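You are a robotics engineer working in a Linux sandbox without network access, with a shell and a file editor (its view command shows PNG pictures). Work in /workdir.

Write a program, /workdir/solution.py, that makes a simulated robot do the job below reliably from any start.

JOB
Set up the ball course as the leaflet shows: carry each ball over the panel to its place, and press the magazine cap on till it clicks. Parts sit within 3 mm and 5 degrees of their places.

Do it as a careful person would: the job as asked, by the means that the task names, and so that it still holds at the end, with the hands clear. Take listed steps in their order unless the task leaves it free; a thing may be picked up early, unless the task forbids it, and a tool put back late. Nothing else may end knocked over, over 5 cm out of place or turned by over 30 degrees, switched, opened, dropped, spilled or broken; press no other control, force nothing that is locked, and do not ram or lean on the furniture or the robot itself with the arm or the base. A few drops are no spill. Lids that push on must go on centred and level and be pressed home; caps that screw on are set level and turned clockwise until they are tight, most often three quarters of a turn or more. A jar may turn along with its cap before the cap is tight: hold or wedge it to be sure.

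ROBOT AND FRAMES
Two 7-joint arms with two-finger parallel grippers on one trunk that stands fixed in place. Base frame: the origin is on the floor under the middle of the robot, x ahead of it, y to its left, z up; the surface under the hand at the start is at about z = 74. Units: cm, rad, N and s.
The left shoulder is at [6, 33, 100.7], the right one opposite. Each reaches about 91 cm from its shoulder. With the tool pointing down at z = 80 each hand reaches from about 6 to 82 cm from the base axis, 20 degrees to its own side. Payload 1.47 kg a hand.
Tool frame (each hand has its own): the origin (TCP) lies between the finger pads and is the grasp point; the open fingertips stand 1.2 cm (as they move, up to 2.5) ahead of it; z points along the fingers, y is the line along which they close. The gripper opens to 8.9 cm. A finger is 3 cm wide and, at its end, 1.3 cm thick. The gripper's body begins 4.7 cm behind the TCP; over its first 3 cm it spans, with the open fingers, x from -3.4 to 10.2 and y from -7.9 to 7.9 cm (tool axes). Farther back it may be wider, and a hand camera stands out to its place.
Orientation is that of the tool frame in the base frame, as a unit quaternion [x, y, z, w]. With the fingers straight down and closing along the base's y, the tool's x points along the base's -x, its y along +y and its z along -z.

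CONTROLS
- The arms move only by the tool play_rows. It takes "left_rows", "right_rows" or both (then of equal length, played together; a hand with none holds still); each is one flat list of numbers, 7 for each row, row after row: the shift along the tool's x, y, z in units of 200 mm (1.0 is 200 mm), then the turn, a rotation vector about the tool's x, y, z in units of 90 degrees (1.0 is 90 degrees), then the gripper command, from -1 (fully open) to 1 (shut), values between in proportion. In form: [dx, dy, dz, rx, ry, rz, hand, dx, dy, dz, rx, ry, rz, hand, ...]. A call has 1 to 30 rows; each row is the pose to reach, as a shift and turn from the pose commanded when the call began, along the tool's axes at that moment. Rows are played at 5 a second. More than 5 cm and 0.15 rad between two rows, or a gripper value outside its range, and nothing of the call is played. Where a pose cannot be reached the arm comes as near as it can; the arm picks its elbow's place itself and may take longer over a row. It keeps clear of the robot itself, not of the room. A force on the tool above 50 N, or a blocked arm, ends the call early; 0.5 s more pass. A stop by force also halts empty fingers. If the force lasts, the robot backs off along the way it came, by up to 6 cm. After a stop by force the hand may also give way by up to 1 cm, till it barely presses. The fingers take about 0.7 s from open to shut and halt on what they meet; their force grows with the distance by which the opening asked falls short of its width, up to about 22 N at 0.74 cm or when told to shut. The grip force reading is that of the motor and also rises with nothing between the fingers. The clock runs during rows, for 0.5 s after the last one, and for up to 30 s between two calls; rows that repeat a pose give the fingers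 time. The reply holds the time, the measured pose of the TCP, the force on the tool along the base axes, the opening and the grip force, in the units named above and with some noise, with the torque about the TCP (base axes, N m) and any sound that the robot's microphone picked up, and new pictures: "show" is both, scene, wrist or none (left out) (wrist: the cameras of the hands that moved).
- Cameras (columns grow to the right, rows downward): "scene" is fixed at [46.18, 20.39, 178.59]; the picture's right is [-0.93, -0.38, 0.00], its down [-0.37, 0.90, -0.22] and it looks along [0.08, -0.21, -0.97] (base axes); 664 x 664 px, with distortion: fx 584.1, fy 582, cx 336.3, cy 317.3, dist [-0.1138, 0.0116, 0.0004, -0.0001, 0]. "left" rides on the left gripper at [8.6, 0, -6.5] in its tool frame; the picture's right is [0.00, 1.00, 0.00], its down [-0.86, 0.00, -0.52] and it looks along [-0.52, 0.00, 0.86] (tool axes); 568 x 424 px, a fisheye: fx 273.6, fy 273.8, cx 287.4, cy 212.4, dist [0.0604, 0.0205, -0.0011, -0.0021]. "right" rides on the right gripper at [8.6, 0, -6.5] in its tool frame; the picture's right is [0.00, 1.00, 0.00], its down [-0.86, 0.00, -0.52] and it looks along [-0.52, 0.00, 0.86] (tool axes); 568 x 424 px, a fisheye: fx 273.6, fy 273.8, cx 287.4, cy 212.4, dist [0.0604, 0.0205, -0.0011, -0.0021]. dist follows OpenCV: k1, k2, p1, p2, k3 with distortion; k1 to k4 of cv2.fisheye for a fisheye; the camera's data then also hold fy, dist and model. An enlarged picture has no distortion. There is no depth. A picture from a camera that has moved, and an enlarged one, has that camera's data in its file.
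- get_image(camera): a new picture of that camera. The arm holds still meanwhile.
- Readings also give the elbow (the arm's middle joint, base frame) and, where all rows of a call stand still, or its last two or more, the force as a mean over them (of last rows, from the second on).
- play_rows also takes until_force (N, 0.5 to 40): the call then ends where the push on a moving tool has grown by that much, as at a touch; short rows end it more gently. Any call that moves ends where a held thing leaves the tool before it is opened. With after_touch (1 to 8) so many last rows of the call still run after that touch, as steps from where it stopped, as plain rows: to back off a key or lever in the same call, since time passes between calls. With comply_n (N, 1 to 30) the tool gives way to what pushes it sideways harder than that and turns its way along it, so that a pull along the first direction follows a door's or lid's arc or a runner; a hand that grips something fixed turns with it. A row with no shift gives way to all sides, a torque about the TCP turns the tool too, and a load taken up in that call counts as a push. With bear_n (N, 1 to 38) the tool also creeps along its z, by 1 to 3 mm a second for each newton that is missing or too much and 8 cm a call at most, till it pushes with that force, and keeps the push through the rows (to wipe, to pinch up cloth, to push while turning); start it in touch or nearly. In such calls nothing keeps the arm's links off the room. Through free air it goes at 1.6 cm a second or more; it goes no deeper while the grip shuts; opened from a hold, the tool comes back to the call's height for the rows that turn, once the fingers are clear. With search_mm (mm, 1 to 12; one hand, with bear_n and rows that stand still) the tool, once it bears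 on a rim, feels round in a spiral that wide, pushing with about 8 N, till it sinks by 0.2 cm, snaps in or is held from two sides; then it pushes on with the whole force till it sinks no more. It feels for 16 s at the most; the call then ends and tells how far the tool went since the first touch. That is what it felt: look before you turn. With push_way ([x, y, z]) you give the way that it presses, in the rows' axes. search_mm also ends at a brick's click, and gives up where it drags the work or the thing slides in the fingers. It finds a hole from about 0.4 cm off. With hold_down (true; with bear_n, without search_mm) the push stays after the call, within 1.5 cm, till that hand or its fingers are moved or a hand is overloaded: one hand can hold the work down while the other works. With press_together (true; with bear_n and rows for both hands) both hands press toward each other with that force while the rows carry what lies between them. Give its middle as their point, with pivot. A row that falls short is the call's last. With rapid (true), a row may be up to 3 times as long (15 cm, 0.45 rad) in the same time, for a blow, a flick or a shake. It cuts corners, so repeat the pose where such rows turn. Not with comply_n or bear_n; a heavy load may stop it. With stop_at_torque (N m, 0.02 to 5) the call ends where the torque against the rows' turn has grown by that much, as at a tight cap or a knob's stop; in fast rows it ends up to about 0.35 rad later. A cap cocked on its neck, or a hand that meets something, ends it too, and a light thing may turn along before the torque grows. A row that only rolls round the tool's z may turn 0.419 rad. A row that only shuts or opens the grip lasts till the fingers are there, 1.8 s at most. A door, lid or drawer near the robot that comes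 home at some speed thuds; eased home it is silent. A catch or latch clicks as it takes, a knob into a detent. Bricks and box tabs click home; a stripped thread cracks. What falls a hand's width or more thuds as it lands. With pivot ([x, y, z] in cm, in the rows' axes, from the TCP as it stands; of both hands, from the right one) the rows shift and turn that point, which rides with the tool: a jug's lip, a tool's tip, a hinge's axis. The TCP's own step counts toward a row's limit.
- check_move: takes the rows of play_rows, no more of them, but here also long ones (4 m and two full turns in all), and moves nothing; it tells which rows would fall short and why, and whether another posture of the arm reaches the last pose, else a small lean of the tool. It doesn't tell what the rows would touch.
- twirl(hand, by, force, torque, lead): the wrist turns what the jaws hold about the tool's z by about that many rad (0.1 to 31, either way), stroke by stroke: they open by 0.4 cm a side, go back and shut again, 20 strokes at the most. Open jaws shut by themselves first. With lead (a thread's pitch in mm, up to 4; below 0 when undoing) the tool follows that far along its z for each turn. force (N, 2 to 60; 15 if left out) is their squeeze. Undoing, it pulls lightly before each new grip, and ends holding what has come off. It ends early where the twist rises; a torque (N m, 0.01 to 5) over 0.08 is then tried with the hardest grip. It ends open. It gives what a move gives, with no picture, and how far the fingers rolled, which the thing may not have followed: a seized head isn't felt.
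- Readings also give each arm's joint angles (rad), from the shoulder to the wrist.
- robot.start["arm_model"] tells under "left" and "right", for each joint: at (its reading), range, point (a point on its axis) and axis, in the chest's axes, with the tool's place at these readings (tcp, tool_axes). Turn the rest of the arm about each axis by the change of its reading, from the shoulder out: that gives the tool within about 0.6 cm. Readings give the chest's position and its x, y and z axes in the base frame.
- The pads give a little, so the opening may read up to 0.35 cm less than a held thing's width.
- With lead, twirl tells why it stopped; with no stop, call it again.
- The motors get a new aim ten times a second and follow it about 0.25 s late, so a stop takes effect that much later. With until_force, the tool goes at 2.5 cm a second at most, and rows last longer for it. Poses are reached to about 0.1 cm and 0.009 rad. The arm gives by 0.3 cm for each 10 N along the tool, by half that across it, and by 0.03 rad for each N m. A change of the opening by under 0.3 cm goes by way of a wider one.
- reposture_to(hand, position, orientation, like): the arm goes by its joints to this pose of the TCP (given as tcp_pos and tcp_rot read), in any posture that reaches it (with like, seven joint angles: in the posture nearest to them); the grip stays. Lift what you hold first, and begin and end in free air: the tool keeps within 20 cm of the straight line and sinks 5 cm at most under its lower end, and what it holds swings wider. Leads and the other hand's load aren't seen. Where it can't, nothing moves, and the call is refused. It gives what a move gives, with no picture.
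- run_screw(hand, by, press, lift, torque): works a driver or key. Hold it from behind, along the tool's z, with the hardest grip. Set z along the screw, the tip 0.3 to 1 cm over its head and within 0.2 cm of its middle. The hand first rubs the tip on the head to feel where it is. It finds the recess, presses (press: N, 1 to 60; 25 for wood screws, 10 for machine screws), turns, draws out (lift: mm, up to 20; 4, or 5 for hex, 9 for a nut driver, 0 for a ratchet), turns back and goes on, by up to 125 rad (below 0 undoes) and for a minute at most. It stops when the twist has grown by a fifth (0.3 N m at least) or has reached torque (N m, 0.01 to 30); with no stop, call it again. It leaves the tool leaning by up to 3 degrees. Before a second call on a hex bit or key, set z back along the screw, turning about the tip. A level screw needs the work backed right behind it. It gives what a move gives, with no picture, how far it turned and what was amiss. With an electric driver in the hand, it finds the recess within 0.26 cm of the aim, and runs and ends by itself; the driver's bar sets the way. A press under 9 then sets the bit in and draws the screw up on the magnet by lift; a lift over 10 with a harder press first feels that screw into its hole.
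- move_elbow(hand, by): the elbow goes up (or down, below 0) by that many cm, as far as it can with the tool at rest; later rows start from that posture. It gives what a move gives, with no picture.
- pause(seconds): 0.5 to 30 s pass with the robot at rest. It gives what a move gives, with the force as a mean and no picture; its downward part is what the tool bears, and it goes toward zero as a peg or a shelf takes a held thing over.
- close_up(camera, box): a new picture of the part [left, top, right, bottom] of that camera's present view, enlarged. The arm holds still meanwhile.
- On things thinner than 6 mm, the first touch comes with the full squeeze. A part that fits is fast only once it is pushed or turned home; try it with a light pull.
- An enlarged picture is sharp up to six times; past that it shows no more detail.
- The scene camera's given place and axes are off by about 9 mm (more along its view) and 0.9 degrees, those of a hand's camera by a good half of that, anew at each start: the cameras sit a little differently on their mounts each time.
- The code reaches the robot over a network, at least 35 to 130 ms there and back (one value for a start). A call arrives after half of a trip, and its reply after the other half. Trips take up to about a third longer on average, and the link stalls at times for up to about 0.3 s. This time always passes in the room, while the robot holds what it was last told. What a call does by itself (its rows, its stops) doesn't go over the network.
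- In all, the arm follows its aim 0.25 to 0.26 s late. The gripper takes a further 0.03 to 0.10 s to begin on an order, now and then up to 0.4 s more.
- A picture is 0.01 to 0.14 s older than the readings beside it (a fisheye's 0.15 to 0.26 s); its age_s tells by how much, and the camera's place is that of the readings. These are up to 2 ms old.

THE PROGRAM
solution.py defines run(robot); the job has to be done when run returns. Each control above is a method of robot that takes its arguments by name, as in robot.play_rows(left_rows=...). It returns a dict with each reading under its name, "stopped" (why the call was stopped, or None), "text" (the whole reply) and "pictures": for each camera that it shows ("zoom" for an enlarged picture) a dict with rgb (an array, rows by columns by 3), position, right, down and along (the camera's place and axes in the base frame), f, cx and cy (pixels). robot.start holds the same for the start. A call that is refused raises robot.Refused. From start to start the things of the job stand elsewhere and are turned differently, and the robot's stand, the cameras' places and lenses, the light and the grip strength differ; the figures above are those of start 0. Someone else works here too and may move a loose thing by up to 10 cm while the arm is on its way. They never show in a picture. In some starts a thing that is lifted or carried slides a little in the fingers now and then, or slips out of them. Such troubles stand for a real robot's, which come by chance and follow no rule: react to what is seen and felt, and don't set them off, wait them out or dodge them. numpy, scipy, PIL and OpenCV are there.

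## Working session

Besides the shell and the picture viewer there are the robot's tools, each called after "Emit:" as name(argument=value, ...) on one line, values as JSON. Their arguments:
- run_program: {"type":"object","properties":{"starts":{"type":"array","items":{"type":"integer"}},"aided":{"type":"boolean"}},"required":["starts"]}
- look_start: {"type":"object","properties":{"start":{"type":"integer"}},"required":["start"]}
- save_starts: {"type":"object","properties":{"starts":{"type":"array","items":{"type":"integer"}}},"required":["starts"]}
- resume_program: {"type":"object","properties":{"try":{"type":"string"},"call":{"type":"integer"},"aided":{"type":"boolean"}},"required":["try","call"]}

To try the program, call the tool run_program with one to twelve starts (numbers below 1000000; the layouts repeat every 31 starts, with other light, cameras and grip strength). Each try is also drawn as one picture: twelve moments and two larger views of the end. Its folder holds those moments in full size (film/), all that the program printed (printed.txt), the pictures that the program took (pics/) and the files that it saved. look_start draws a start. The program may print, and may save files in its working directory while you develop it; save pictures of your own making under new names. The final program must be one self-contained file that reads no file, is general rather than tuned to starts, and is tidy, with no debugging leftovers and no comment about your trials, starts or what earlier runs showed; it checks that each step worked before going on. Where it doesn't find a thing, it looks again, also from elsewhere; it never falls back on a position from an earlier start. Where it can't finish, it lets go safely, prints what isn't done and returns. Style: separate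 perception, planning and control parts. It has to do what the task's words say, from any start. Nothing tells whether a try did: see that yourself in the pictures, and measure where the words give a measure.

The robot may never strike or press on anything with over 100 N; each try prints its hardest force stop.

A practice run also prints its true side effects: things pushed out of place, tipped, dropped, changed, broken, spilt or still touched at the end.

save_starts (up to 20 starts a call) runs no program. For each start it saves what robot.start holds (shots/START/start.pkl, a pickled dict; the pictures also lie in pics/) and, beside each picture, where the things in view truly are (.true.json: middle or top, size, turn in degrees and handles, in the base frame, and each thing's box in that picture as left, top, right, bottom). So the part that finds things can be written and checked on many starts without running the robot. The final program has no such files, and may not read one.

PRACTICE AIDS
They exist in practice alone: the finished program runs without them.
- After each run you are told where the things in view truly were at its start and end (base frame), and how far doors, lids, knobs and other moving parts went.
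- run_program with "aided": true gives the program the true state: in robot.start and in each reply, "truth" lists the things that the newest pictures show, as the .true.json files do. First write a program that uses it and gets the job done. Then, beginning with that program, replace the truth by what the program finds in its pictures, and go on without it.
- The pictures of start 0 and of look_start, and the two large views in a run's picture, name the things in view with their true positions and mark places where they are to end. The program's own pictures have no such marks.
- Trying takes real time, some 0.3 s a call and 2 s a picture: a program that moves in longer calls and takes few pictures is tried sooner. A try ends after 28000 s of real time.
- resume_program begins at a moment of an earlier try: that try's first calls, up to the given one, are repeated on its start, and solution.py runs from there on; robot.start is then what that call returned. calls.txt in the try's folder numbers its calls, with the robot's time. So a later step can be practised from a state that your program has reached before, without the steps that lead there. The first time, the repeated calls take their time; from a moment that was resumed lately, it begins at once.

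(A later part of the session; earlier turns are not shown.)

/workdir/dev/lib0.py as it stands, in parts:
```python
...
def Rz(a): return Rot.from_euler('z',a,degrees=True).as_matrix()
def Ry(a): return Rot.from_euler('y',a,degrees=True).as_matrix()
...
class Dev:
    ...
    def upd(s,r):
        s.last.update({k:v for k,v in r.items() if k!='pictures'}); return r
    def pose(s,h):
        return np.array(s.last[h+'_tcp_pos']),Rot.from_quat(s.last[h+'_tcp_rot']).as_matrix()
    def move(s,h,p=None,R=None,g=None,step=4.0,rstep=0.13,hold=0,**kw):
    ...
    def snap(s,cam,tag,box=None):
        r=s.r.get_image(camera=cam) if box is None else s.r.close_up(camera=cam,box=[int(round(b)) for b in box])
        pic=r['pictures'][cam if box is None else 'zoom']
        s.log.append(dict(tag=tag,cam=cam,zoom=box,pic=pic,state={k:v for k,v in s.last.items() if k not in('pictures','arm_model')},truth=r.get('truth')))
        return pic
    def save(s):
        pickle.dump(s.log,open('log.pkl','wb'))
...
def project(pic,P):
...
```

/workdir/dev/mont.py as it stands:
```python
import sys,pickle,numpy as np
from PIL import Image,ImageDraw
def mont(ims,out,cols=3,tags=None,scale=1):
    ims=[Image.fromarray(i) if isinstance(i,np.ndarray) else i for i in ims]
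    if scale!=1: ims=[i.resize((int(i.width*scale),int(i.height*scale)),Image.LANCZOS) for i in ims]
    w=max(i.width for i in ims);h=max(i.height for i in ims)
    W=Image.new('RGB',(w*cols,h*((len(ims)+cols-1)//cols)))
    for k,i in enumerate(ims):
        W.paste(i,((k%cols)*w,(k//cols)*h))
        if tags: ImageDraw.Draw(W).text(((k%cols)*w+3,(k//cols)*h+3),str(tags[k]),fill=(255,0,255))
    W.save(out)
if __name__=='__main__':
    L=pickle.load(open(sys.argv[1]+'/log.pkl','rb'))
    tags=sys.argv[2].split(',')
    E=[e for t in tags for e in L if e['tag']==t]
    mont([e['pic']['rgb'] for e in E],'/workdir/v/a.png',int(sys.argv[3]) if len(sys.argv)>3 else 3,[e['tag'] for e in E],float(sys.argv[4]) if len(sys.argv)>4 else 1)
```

View /workdir/v/a.png

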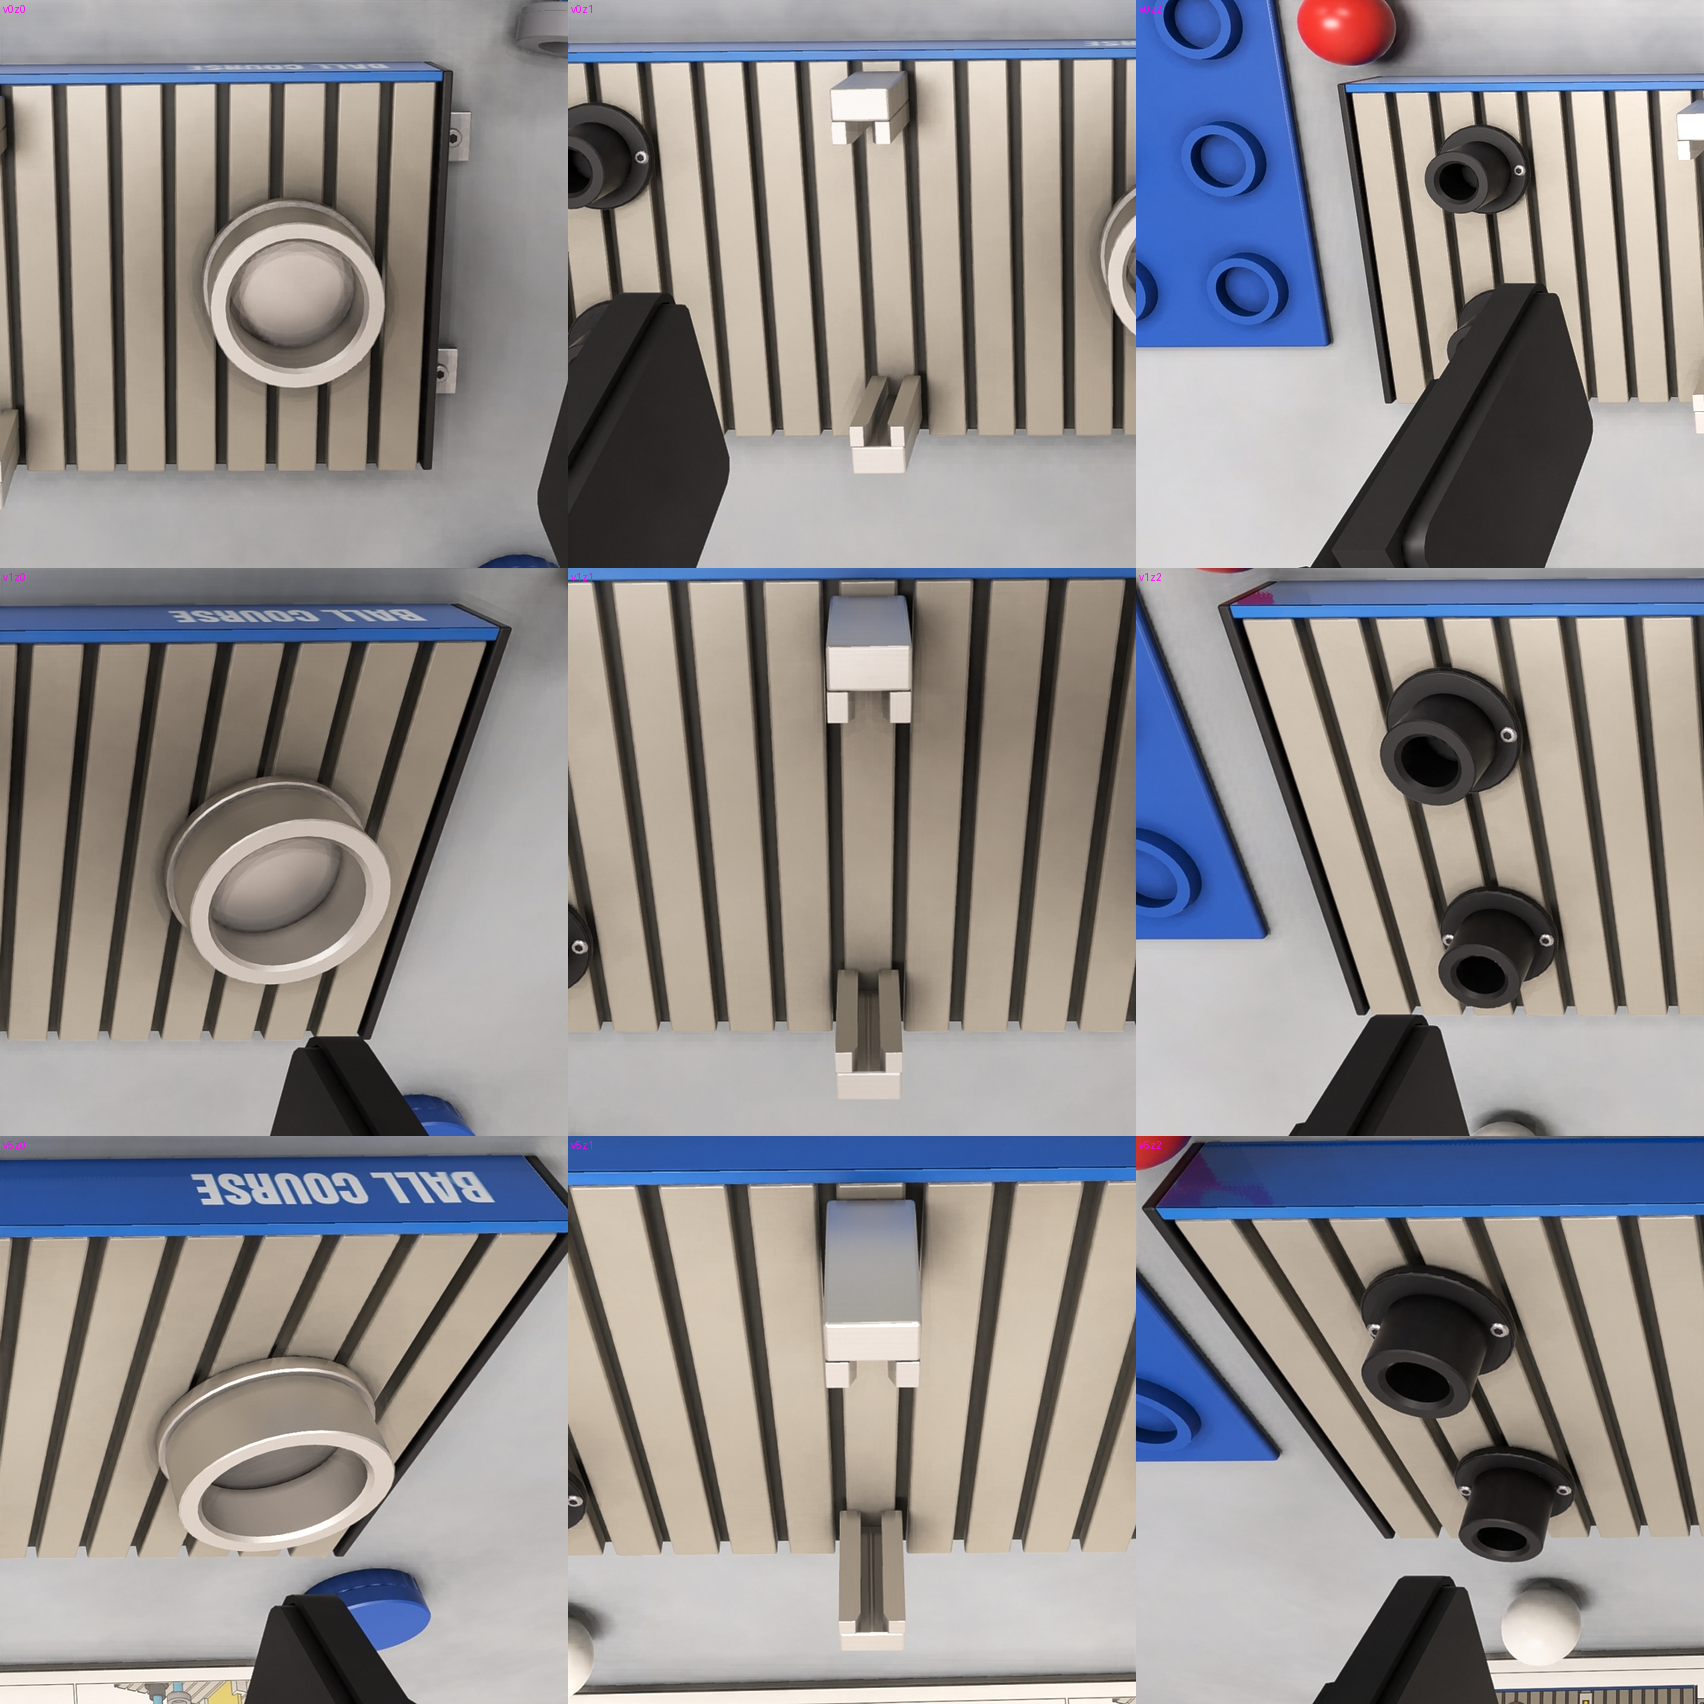

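```bash
cd /workdir; cat >> dev/lib0.py <<'E'
R0=np.array([[1,0,0],[0,-1,0],[0,0,-1.]])
def ori(yaw,tilt): return Rz(yaw)@Ry(-tilt)@R0
class Dev2(Dev):
    def __init__(s,robot):
        super().__init__(robot)
        s.yt={}
        for h,sg in(('left',1),('right',-1)):
            s.yt[h]=(180*np.sign(sg*robot.start[h+'_joint angles'][6]),0)
    def fly(s,h,p,yaw,tilt,g=None,fix=True,step=4.0,hold=0,**kw):
        p0,_=s.pose(h); y0,t0=s.yt[h]; p=np.array(p,float)
        if g is not None: s.grip[h]=g
        n=max(1,int(np.ceil(max(np.linalg.norm(p-p0)/step,np.hypot(yaw-y0,tilt-t0)/7.5))))
        W=[(p0+(p-p0)*i/n,ori(y0+(yaw-y0)*i/n,t0+(tilt-t0)*i/n)) for i in range(1,n+1)]
        W+=W[-1:]*hold
        while W:
            pc,Rc=s.pose(h); rows=[]
            k=0
            for q,R in W[:30]:
                w=Rot.from_matrix(Rc.T@R).as_rotvec()
                if np.linalg.norm(w)>2.8: break
                rows+=list(Rc.T@(q-pc)/20)+list(w/(np.pi/2))+[s.grip[h]]; k+=1
            W=W[k:]
            r=s.upd(s.r.play_rows(**{h+'_rows':[float(x) for x in rows]},**kw))
            for l in r['text'].split('\n'):
                if 'reach' in l: print('   !!',l)
            if r['stopped']: print('   stopped',r['stopped']); break
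        s.yt[h]=(yaw,tilt)
        if fix and not r['stopped']: r=s.move(h,p,ori(yaw,tilt))
        return r
    def look(s,h,C,yaw,tilt,dist):
        R=ori(yaw,tilt); along=R@np.array([-.517,0,.856]); p=np.array(C)-along*dist-R@np.array([8.6,0,-6.5])
        r=s.fly(h,p,yaw,tilt); print('look',h,p.round(1),yaw,tilt,r[h+'_tcp_pos'],r[h+'_joint angles'],r[h+'_elbow']); return r
    def zoom(s,h,tag,pic,P,half):
        u,v=project(pic,P)[0]; return s.snap(h,tag,[u-half,v-half,u+half,v+half])
E
cat > dev/e2.py <<'E'
def run(robot):
    D=Dev2(robot)
    D.fly('right',[40,-45,105],0,0)
    D.fly('left',[45,20,105],0,0)
    things={'tube':[66.1,31.1,80.1],'tall':[53,34.3,79.4],'short':[53.6,22.7,75.5],'cap':[82,22.3,74.9],'plate':[47.5,8.4,79]}
    for i,(C,yaw,tilt,dist,names) in enumerate([([58,30,79],0,10,30,['tube','tall','short']),([58,30,79],90,-10,30,['tube','tall','short']),([58,30,79],-90,-15,32,['tube','tall','short','cap']),([49,10,79],0,-5,27,['plate','short']),([49,10,79],-90,10,28,['plate','short']),([78,22,76],0,40,25,['cap','tube'])]):
        D.look('left',C,yaw,tilt,dist)
        pic=D.snap('left',f'v{i}')
        for n in names:
            d=np.linalg.norm(np.array(things[n])-pic['position'])
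            try: D.zoom('left',f'v{i}{n}',pic,things[n],(5 if n in('cap','short') else 8)*274/d)
            except Exception as e: print(e)
    D.fly('left',[50,30,105],0,0)
    for i,(C,yaw,tilt,dist) in enumerate([([66,0,77],0,31,32),([66,-3,77],70,25,30),([64,-3,77],-40,25,30)]):
        D.look('right',C,yaw,tilt,dist)
        pic=D.snap('right',f'r{i}')
        for j,P in enumerate([[65,11.5,77],[66,0,77],[66,-11.5,77]]):
            D.zoom('right',f'r{i}z{j}',pic,P,75)
    D.snap('scene','s0')
    D.fly('right',[40,-25,95],0,60)
    D.snap('scene','s1')
    D.snap('left','l1')
    D.snap('right','ropen')
    D.move('right',g=0,hold=3); D.snap('right','rhalf'); print(D.last['right_opening'])
    D.move('right',g=1,hold=3); D.snap('right','rshut'); print(D.last['right_opening'])
    D.save()
E
cat dev/lib0.py dev/e2.py > solution.py
```

```text
(no output)
```

Emit:
run_program(starts=[0])

```text
start 0: the program ran to its end; ended at 68 s after 71 calls; force stops 0; side effects: none; picture: runs/006_start0/film.png
truly, at the start (base frame, cm): magazine tube middle [66.1, 31.1, 80.1], turned -91.0 degrees; tall ball stand middle [53.0, 34.3, 79.4], turned -29.0 degrees; short ball stand middle [53.6, 22.7, 75.5], turned 85.0 degrees; hurdle plate middle [47.5, 8.4, 79.0], turned -89.0 degrees; practice ball middle [47.4, -15.9, 75.9], turned 104.0 degrees; practice ball middle [83.4, -13.8, 75.9], turned -177.0 degrees; practice ball middle [54.9, -17.2, 75.9], turned 60.0 degrees; practice ball middle [48.0, -4.2, 75.9], turned 62.0 degrees; practice ball middle [60.7, -44.3, 75.9], turned 19.0 degrees; magazine cap middle [82.0, 22.3, 74.9], turned 174.0 degrees; parts rack middle [47.3, 15.4, 75.3], turned -89.0 degrees; ball rack middle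 [61.5, -28.5, 74.5], turned -90.0 degrees
truly, at the end (base frame, cm): magazine tube middle [66.1, 31.1, 80.1], turned -91.0 degrees; tall ball stand middle [53.0, 34.3, 79.4], turned -29.0 degrees; short ball stand middle [53.6, 22.7, 75.5], turned 85.0 degrees; hurdle plate middle [47.5, 8.4, 79.0], turned -89.0 degrees; practice ball middle [47.4, -15.9, 75.9], turned 104.0 degrees; practice ball middle [83.4, -13.8, 75.9], turned -177.0 degrees; practice ball middle [54.9, -17.2, 75.9], turned 60.0 degrees; practice ball middle [48.0, -4.2, 75.9], turned 62.0 degrees; practice ball middle [60.7, -44.3, 75.9], turned 19.0 degrees; magazine cap middle [82.0, 22.3, 74.9], turned 174.0 degrees; ball rack middle [61.5, -28.5, 74.5], turned -90.0 degrees; parts rack middle [47.3, 15.4, 75.3], turned -89.0 degrees
look left [61.5 30.  99.1] 0 10 [61.49, 29.98, 98.95] [0.152, 0.143, -0.099, 1.852, 0.002, 0.97, 0.052] [15.52, 32.26, 129.08]
look left [58.  40.1 96.7] 90 -10 [58.08, 40.1, 96.67] [0.059, 0.222, -0.293, 1.775, 0.25, 1.206, 1.25] [17.32, 33.91, 128.18]
look left [58.  16.9 97.1] -90 -15 [57.95, 16.82, 97.1] [0.232, 0.332, 0.204, 1.606, -0.318, 1.333, -1.049] [19.79, 28.64, 126.85]
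look left [55.8 10.  95.1] 0 -5 [55.7, 9.91, 95.11] [0.356, 0.337, 0.075, 1.637, 0.012, 1.248, 0.419] [19.92, 27.61, 126.51]
look left [49.   7.2 97.2] -90 10 [49.09, 7.31, 97.17] [0.264, 0.045, 0.216, 2.002, 0.168, 1.023, -1.173] [11.82, 30.4, 129.89]
look left [71.7 22.  90.2] 0 40 [71.62, 22.02, 90.0] [0.634, 0.475, -0.456, 2.0, 0.229, 0.035, 0.072] [21.46, 24.57, 124.67]
444 is not a number from 0 to 424
look right [62.  0. 99.] 0 31 [61.95, 0.06, 98.88] [0.876, 0.314, -0.311, 1.773, -0.34, 0.635, 0.834] [15.98, -23.23, 127.1]
look right [65.4 -4.7 97.3] 70 25 [65.38, -4.73, 97.28] [0.225, 0.436, 0.159, 1.564, 0.335, 0.881, -1.04] [22.51, -28.37, 125.32]
look right [62.6 -1.8 97.3] -40 25 [62.55, -1.81, 97.35] [0.946, 0.559, -0.422, 1.388, -0.22, 1.124, 1.379] [19.3, -18.34, 123.09]
4.46
0.0
```

```bash
cd /workdir; python3 dev/mont.py runs/006_start0 v0tube,v2tube,v0tall,v1tall,v0short,v1short,v3plate,v4plate,v5cap,v5tube,ropen,rshut 4 0.85
```

```text
(no output)
```

View /workdir/v/a.png

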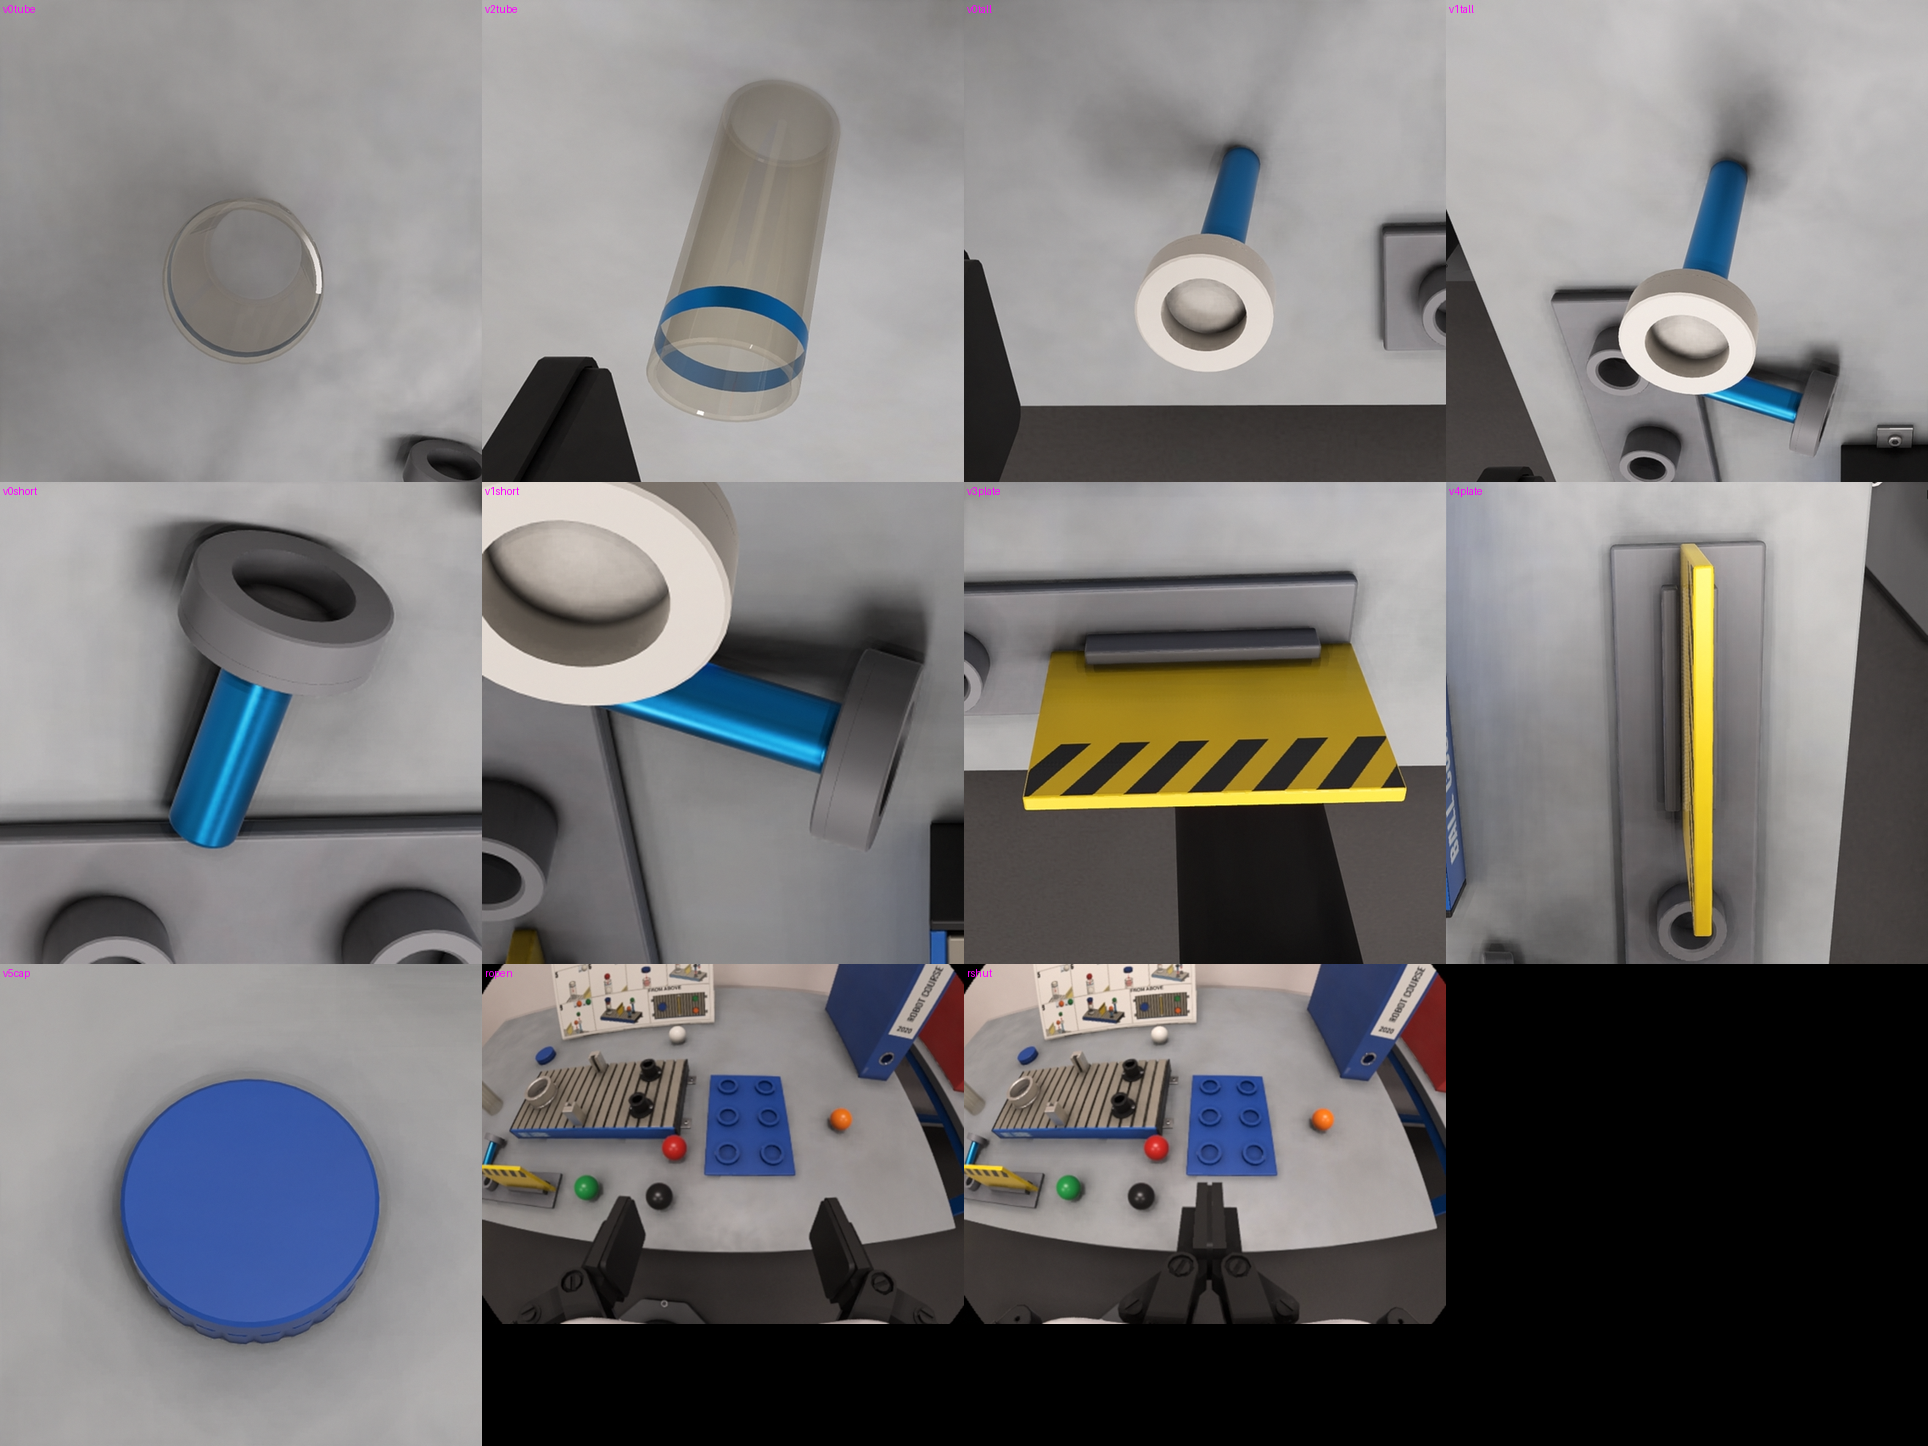

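```bash
cd /workdir; python3 - <<'E'
import pickle,numpy as np
from scipy.spatial.transform import Rotation as Rot
L={e['tag']:e for e in pickle.load(open('runs/005_start0/log.pkl','rb'))}
def tri(obs):
    A=np.zeros((3,3));b=np.zeros(3)
    for t,(u,v) in obs.items():
        p=L[t]['pic']; d=p['along']+p['right']*(u-p['cx'])/p['f']+p['down']*(v-p['cy'])/p['f']; d/=np.linalg.norm(d)
        M=np.eye(3)-np.outer(d,d);A+=M;b+=M@p['position']
    return np.linalg.solve(A,b).round(2)
print('white',tri(dict(v0z0=(297,305),v1z0=(290,333),v5z0=(287,355))))
print('near',tri(dict(v0z2=(323,178),v1z2=(291,189),v5z2=(282,247))))
print('far',tri(dict(v1z2=(343,405),v5z2=(365,401))))
print('g',tri(dict(v1z1=(261,79),v5z1=(258,188),v0z1=(263,89))),tri(dict(v1z1=(341,79),v5z1=(351,188),v0z1=(324,89))))
print('g',tri(dict(v1z1=(270,530),v5z1=(274,513),v0z1=(285,472))),tri(dict(v1z1=(332,530),v5z1=(335,513),v0z1=(336,472))))
print('c',tri(dict(v0z0=(443,82),v1z0=(497,72))),tri(dict(v0z0=(421,468),v1z0=(358,466))))
for s in range(8):
    d=pickle.load(open(f'shots/{s}/start.pkl','rb'))
    for h in('left','right'):
        R=Rot.from_quat(d[h+'_tcp_rot']).as_matrix();p=d['pictures'][h]
        print(s,h,(R.T@(p['position']-d[h+'_tcp_pos'])).round(2),(R.T@p['along']).round(4),p['cx'],p['cy'],p['fy'])
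for e in pickle.load(open('runs/006_start0/log.pkl','rb')):
    h=e['cam']
    if h!='scene' and not e['zoom']:
        d=e['state'];R=Rot.from_quat(d[h+'_tcp_rot']).as_matrix();p=e['pic']
        print(h,(R.T@(p['position']-d[h+'_tcp_pos'])).round(2),(R.T@p['along']).round(4),(R.T@p['right']).round(4))
E
```

```text
white [65.36 12.1  79.3 ]
near [ 61.25 -10.22  79.47]
far [ 69.19 -10.29  79.44]
g [58.3  -0.45 80.65] [58.36  1.46 80.52]
g [72.49 -0.32 80.81] [72.48  1.55 80.81]
c [57.87 17.74 76.2 ] [73.73 17.91 76.  ]
0 left [ 8.69  0.11 -6.46] [-5.171e-01  6.000e-04  8.559e-01] 287.4 212.4 273.8
0 right [ 8.61  0.15 -6.42] [-5.169e-01  4.000e-04  8.560e-01] 287.4 212.4 273.8
1 left [ 8.62  0.13 -6.46] [-5.173e-01 -2.000e-04  8.558e-01] 287.4 212.4 273.8
1 right [ 8.55  0.09 -6.43] [-5.175e-01 -5.000e-04  8.558e-01] 287.4 212.4 273.8
2 left [ 8.76  0.04 -6.47] [-5.166e-01 -3.000e-04  8.563e-01] 287.4 212.4 273.8
2 right [ 8.71  0.11 -6.4 ] [-5.167e-01 -2.000e-04  8.562e-01] 287.4 212.4 273.8
3 left [ 8.65 -0.18 -6.49] [-0.5176 -0.001   0.8556] 287.4 212.4 273.8
3 right [ 8.75 -0.11 -6.39] [-0.5182 -0.0012  0.8553] 287.4 212.4 273.8
4 left [ 8.46 -0.02 -6.45] [-5.184e-01 -2.000e-04  8.551e-01] 287.4 212.4 273.8
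4 right [ 8.5  -0.12 -6.44] [-5.190e-01 -3.000e-04  8.548e-01] 287.4 212.4 273.8
5 left [ 8.46  0.05 -6.47] [-5.202e-01  4.000e-04  8.540e-01] 287.4 212.4 273.8
5 right [ 8.44 -0.09 -6.42] [-0.5202  0.0009  0.854 ] 287.4 212.4 273.8
6 left [ 8.61 -0.14 -6.46] [-0.5174  0.0016  0.8557] 287.4 212.4 273.8
6 right [ 8.74 -0.1  -6.39] [-0.518   0.001   0.8553] 287.4 212.4 273.8
7 left [ 8.52  0.05 -6.49] [-5.17e-01  3.00e-04  8.56e-01] 287.4 212.4 273.8
7 right [ 8.52  0.   -6.43] [-0.5167  0.      0.8561] 287.4 212.4 273.8
left [ 8.56 -0.13 -6.47] [-5.172e-01 -4.000e-04  8.559e-01] [0.0011 1.     0.0012]
left [ 8.76 -0.08 -6.53] [-5.161e-01  6.000e-04  8.566e-01] [ 7.e-04  1.e+00 -3.e-04]
left [ 8.52  0.07 -6.42] [-0.5181 -0.      0.8553] [5.e-04 1.e+00 3.e-04]
left [ 8.56 -0.12 -6.48] [-0.5167 -0.0023  0.8561] [-0.0019  1.      0.0016]
left [ 8.52  0.09 -6.47] [-0.5176 -0.      0.8556] [-4.e-04  1.e+00 -2.e-04]
left [ 8.56 -0.08 -6.49] [-5.179e-01 -7.000e-04  8.554e-01] [-9.e-04  1.e+00  2.e-04]
right [ 8.6  -0.14 -6.4 ] [-0.5175 -0.0015  0.8557] [-0.001   1.      0.0012]
right [ 8.73 -0.03 -6.38] [-5.172e-01 -4.000e-04  8.559e-01] [-5.0000e-04  1.0001e+00  2.0000e-04]
right [ 8.56 -0.13 -6.47] [-5.177e-01 -2.000e-04  8.556e-01] [0.e+00 1.e+00 2.e-04]
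left [ 8.58 -0.1  -6.48] [-5.170e-01 -3.000e-04  8.561e-01] [6.e-04 1.e+00 7.e-04]
right [ 8.59 -0.14 -6.44] [-0.5165 -0.0013  0.8562] [-7.e-04  1.e+00  1.e-03]
right [ 8.61 -0.16 -6.41] [-0.5167  0.0013  0.8562] [-0.001   1.     -0.0021]
right [ 8.61 -0.16 -6.41] [-0.5165  0.0012  0.8562] [-0.001   1.     -0.0021]
```

```bash
cd /workdir; python3 - <<'E'
import pickle,numpy as np
from scipy.spatial.transform import Rotation as Rot
np.set_printoptions(suppress=True,precision=3)
E=pickle.load(open('runs/006_start0/log.pkl','rb'))+pickle.load(open('runs/005_start0/log.pkl','rb'))
for h in('left','right'):
    A=[];b=[];RR=[]
    for e in E:
        if e['cam']==h and not e['zoom']:
            d=e['state'];R=Rot.from_quat(d[h+'_tcp_rot']).as_matrix();p=e['pic']
            A.append(np.c_[R,np.eye(3)]);b.append(p['position']-d[h+'_tcp_pos'])
            RR.append(R.T@np.array([p['right'],p['down'],p['along']]).T)
    A=np.vstack(A);b=np.concatenate(b);x=np.linalg.lstsq(A,b,rcond=None)[0]
    print(h,x);print((b-A@x).reshape(-1,3)); print(np.mean(RR,0).round(5))
np.set_printoptions(precision=5)
print(np.mean(RR,0))
B=[]
for s in range(31):
    d=pickle.load(open(f'shots/{s}/start.pkl','rb'))
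    for h in('left','right'):
        R=Rot.from_quat(d[h+'_tcp_rot']).as_matrix();p=d['pictures'][h]
        B.append(np.r_[R.T@(p['position']-d[h+'_tcp_pos']),R.T@p['along'],np.array(d[h+'_tcp_pos'])-d['arm_model'][h]['tcp']-[0,0,100.7]])
print(np.mean(B,0),np.std(B,0))
E
```

```text
left [ 8.635  0.002 -6.472 -0.072  0.119  0.   ]
[[-0.004  0.01  -0.016]
 [-0.016  0.015  0.031]
 [ 0.008  0.01  -0.023]
 [ 0.002  0.007  0.012]
 [-0.017 -0.006 -0.02 ]
 [ 0.005 -0.036 -0.038]
 [ 0.016 -0.012  0.007]
 [-0.016  0.018 -0.023]
 [ 0.01   0.017 -0.016]
 [-0.029  0.007  0.014]
 [ 0.025 -0.022  0.032]
 [ 0.008 -0.004  0.023]
 [ 0.007 -0.002  0.018]]
[[-0.    -0.856 -0.517]
 [ 1.    -0.     0.   ]
 [-0.    -0.517  0.856]]
right [ 8.619 -0.017 -6.467  0.029  0.133 -0.04 ]
[[-0.01  -0.005 -0.027]
 [ 0.007 -0.004  0.007]
 [ 0.002 -0.015  0.016]
 [-0.02  -0.006 -0.005]
 [ 0.01   0.015  0.005]
 [ 0.01   0.015  0.005]]
[[-0.001 -0.856 -0.517]
 [ 1.    -0.001 -0.   ]
 [-0.    -0.517  0.856]]
[[-0.0007  -0.85594 -0.51702]
 [ 1.00002 -0.00072 -0.00017]
 [-0.00025 -0.51703  0.85598]]
[ 8.59976 -0.01676 -6.44236 -0.51717  0.00038  0.85588  0.00145  0.0129
 -0.00129] [0.11067 0.10678 0.03443 0.0011  0.00107 0.00067 0.0133  0.01249 0.01171]
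```

```bash
mkdir -p /workdir/src; cd /workdir; cat > src/a_head.py <<'E'
"""Sets up the ball course shown on the leaflet with a two-armed robot.

Parts: geometry of the things, perception, planning, control, and the job itself.
Lengths are in cm, forces in N and angles in degrees unless a name says otherwise.
"""
import itertools
from dataclasses import dataclass, replace

import cv2
import numpy as np
from scipy.optimize import least_squares
from scipy.spatial.transform import Rotation

X, Y, Z = np.eye(3)


def unit(v):
    v = np.asarray(v, float)
    return v / np.maximum(np.linalg.norm(v, axis=-1, keepdims=True), 1e-12)


def turn(axis, degrees):
    return Rotation.from_rotvec(np.radians(degrees) * np.asarray(axis, float)).as_matrix()


def angle_between(a, b):
    return float(np.degrees(np.arccos(np.clip(unit(a) @ unit(b), -1, 1))))


def azimuth(v):
    return float(np.degrees(np.arctan2(v[1], v[0])))


def wrap(degrees, period=360.0):
    return (degrees + period / 2) % period - period / 2


def frame_about(axis):
    """A rotation whose third column is the axis."""
    axis = unit(axis)
    x = unit(np.cross(Y if abs(axis[1]) < 0.9 else X, axis))
    return np.column_stack([x, np.cross(axis, x), axis])

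E
cat > dev/fit0.py <<'E'
exec(open('/workdir/src/a_head.py').read())
import pickle
class View:
    def __init__(s,pic,cam):
        s.pic=pic;s.cam=cam;s.rgb=pic['rgb'];s.img=cv2.GaussianBlur(pic['rgb'].astype(np.float32),(0,0),0.7)
        s.axes0=Rotation.from_matrix(np.column_stack([pic['right'],pic['down'],pic['along']])).as_matrix();s.eye0=np.array(pic['position'],float)
    def pose(s,d):
        return s.eye0+s.axes0@d[:3], s.axes0@Rotation.from_rotvec(d[3:6]).as_matrix()
    def project(s,P,d,off=(0,0)):
        eye,ax=s.pose(d);pic=s.pic
        if len(d)>6: eye=eye+d[6:9]
        x,y,z=((P-eye)@ax).T
        k=pic.get('dist'); fy=pic.get('fy',pic['f'])
        if k is None: u,v=x/z,y/z
        elif pic['model']=='fisheye':
            r=np.hypot(x,y)+1e-12; t=np.arctan2(r,z); t2=t*t
            g=t*(1+t2*(k[0]+t2*(k[1]+t2*(k[2]+t2*k[3]))))/r
            u,v=x*g,y*g
        else:
            a,b=x/z,y/z; r2=a*a+b*b; g=1+r2*(k[0]+r2*(k[1]+r2*k[4]))
            u=a*g+2*k[2]*a*b+k[3]*(r2+2*a*a); v=b*g+k[2]*(r2+2*b*b)+2*k[3]*a*b
        return np.stack([pic['cx']+pic['f']*u+off[0],pic['cy']+fy*v+off[1]],-1)
def circle(c,r,n=48,F=np.eye(3)):
    a=np.linspace(0,2*np.pi,n,endpoint=False);o=np.c_[np.cos(a),np.sin(a),0*a]@F.T;t=np.c_[-np.sin(a),np.cos(a),0*a]@F.T
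    return np.array(c)+r*o,t,o
def seg(a,b,n):
    a,b=np.array(a,float),np.array(b,float);s=(np.arange(n)+.5)/n
    return a+(b-a)*s[:,None],np.tile(unit(b-a),(n,1))
def match(v,uv,nrm,rng,minc=4):
    s=np.arange(-rng-1,rng+1.01,0.5)
    tan=nrm[:,::-1]*[1,-1]
    prof=0
    for o in(-1,0,1):
        q=(uv[:,None]+tan[:,None]*o+nrm[:,None]*s[None,:,None]).astype(np.float32)
        prof=prof+cv2.remap(v.img,q[...,0],q[...,1],cv2.INTER_LINEAR,borderMode=cv2.BORDER_REPLICATE)/3
    g=np.linalg.norm(prof[:,2:]-prof[:,:-2],axis=-1);s=s[1:-1]
    pk=(g[:,1:-1]>=g[:,:-2])&(g[:,1:-1]>g[:,2:])
    sc=np.where(pk,np.sqrt(g[:,1:-1])*np.exp(-.5*(s[1:-1]/(0.7*rng))**2),0)*(g[:,1:-1]>minc)
    i=sc.argmax(1)+1;r=np.arange(len(uv))
    a,b,c=g[r,i-1],g[r,i],g[r,i+1]
    off=s[i]+0.25*(a-c)/np.minimum(a-2*b+c,-1e-6)
    h,w=v.img.shape[:2]
    ok=(sc.max(1)>0)&(uv[:,0]>3)&(uv[:,1]>3)&(uv[:,0]<w-4)&(uv[:,1]<h-4)
    return off,ok
def fit(model,views,G,free,ranges,prior={},verbose=True):
    """G: dict of arrays/scalars. model(G,eye)->P,T,vis"""
    G={k:np.array(v,float) for k,v in G.items()}
    sizes=[G[k].size for k in free]
    def unpack(x):
        H=dict(G);i=0
        for k,n in zip(free,sizes): H[k]=x[i:i+n].reshape(G[k].shape);i+=n
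        return H
    x=np.concatenate([G[k].ravel() for k in free]);x0=x.copy()
    sig=np.concatenate([np.broadcast_to(prior.get(k,10.),G[k].shape).ravel() for k in free])
    def off(H,v): return H.get('zoff',(0,0)) if 'dist' not in v.pic else (0,0)
    for rng in ranges:
        H=unpack(x);M=[]
        for v in views:
            eye,ax=v.pose(H[v.cam]);P,T,vis=model(H,eye)
            uv=v.project(P,H[v.cam],off(H,v));t=unit(v.project(P+.01*T,H[v.cam],off(H,v))-uv);n=t[:,::-1]*[1,-1]
            px=max(2,rng*v.pic['f']/np.linalg.norm(P.mean(0)-eye))
            o,ok=match(v,uv,n,int(round(px)));ok&=vis&((P-eye)@ax[:,2]>1)
            M.append((ok,(uv+n*o[:,None])[ok],n[ok],max(.5,px/5),eye))
        def res(x,pr=True):
            H=unpack(x);out=[]
            for v,(ok,q,n,s,eye) in zip(views,M):
                P=model(H,eye)[0][ok];out.append(((v.project(P,H[v.cam],off(H,v))-q)*n).sum(1)/(s if pr else 1))
            return np.concatenate(out+[(x-x0)/sig]) if pr else out
        x=least_squares(res,x,loss='cauchy',max_nfev=8,x_scale='jac').x
        if verbose: print(rng,[ (round(float(np.median(abs(r))),2) if len(r) else None) for r in res(x,False)])
    return unpack(x)
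def draw(v,model,G,scale=1):
    eye,ax=v.pose(G[v.cam]);P,T,vis=model(G,eye);uv=v.project(P[vis],G[v.cam],G.get('zoff',(0,0)) if 'dist' not in v.pic else (0,0))
    im=cv2.resize(v.rgb,None,fx=scale,fy=scale,interpolation=cv2.INTER_CUBIC)
    for u in (uv+.5)*scale-.5:
        if abs(u).max()<5000: cv2.circle(im,(int(u[0]*16),int(u[1]*16)),14,(255,0,255),-1,cv2.LINE_AA,4)
    return im
def load(run): return {e['tag']:View(e['pic'],e['cam']) for e in pickle.load(open(f'/workdir/runs/{run}/log.pkl','rb'))}
def ortho(v,d,c,yaw,z,half=(10,20),res=40):
    a=np.arange(-half[0]*res,half[0]*res+1)/res;b=np.arange(-half[1]*res,half[1]*res+1)/res
    A,B=np.meshgrid(a,b,indexing='ij');P=np.c_[A.ravel(),B.ravel(),0*A.ravel()]@turn(Z,yaw).T+[c[0],c[1],z]
    uv=v.project(P,d).reshape(*A.shape,2).astype(np.float32)
    return cv2.remap(v.rgb,uv[...,0],uv[...,1],cv2.INTER_CUBIC)
E
cat > dev/m1.py <<'E'
exec(open('/workdir/dev/fit0.py').read())
import sys;sys.path.insert(0,'/workdir/dev');from mont import mont
np.set_printoptions(suppress=True,precision=3)
A=load('005_start0');B=load('006_start0')
def model(G,eye):
    R=turn(Z,G['yaw']);c=np.r_[G['c'],0];e=R.T@(eye-c);out=[]
    def add(P,T,vis=True): out.append((P,T,np.broadcast_to(vis,len(P))))
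    P,T,o=circle([*G['w'],G['wz']],G['wr']);add(P,T)
    for k in('b1','b2'):
        P,T,o=circle([*G[k],G['bz']],G['br'],32);add(P,T)
    for s in(-1,1):
        add(*seg([s*G['gx'],-G['gy'],G['gz']],[s*G['gx'],G['gy'],G['gz']],8))
        for t in(-1,1): add(*seg([s*G['gx'],t*G['gy'],G['gz']],[s*(G['gx']-.9),t*G['gy'],G['gz']],5))
    P,T,vis=[np.concatenate(a) for a in zip(*out)]
    return P@R.T+c,T@R.T,vis
G=dict(c=[65.4,.55],yaw=-.3,w=[0,11.5],wz=79.35,wr=3.1,b1=[-4,-10.8],b2=[4,-10.8],bz=79.45,br=1.45,gx=7.1,gy=.95,gz=80.7,left=np.zeros(6),right=np.zeros(6))
V=[A[f'v{i}z{j}'] for i in(0,1,5) for j in range(3)]
mont([draw(v,model,G) for v in V],'/workdir/v/a.png')
E
python3 dev/m1.py
```

```text
(no output)
```

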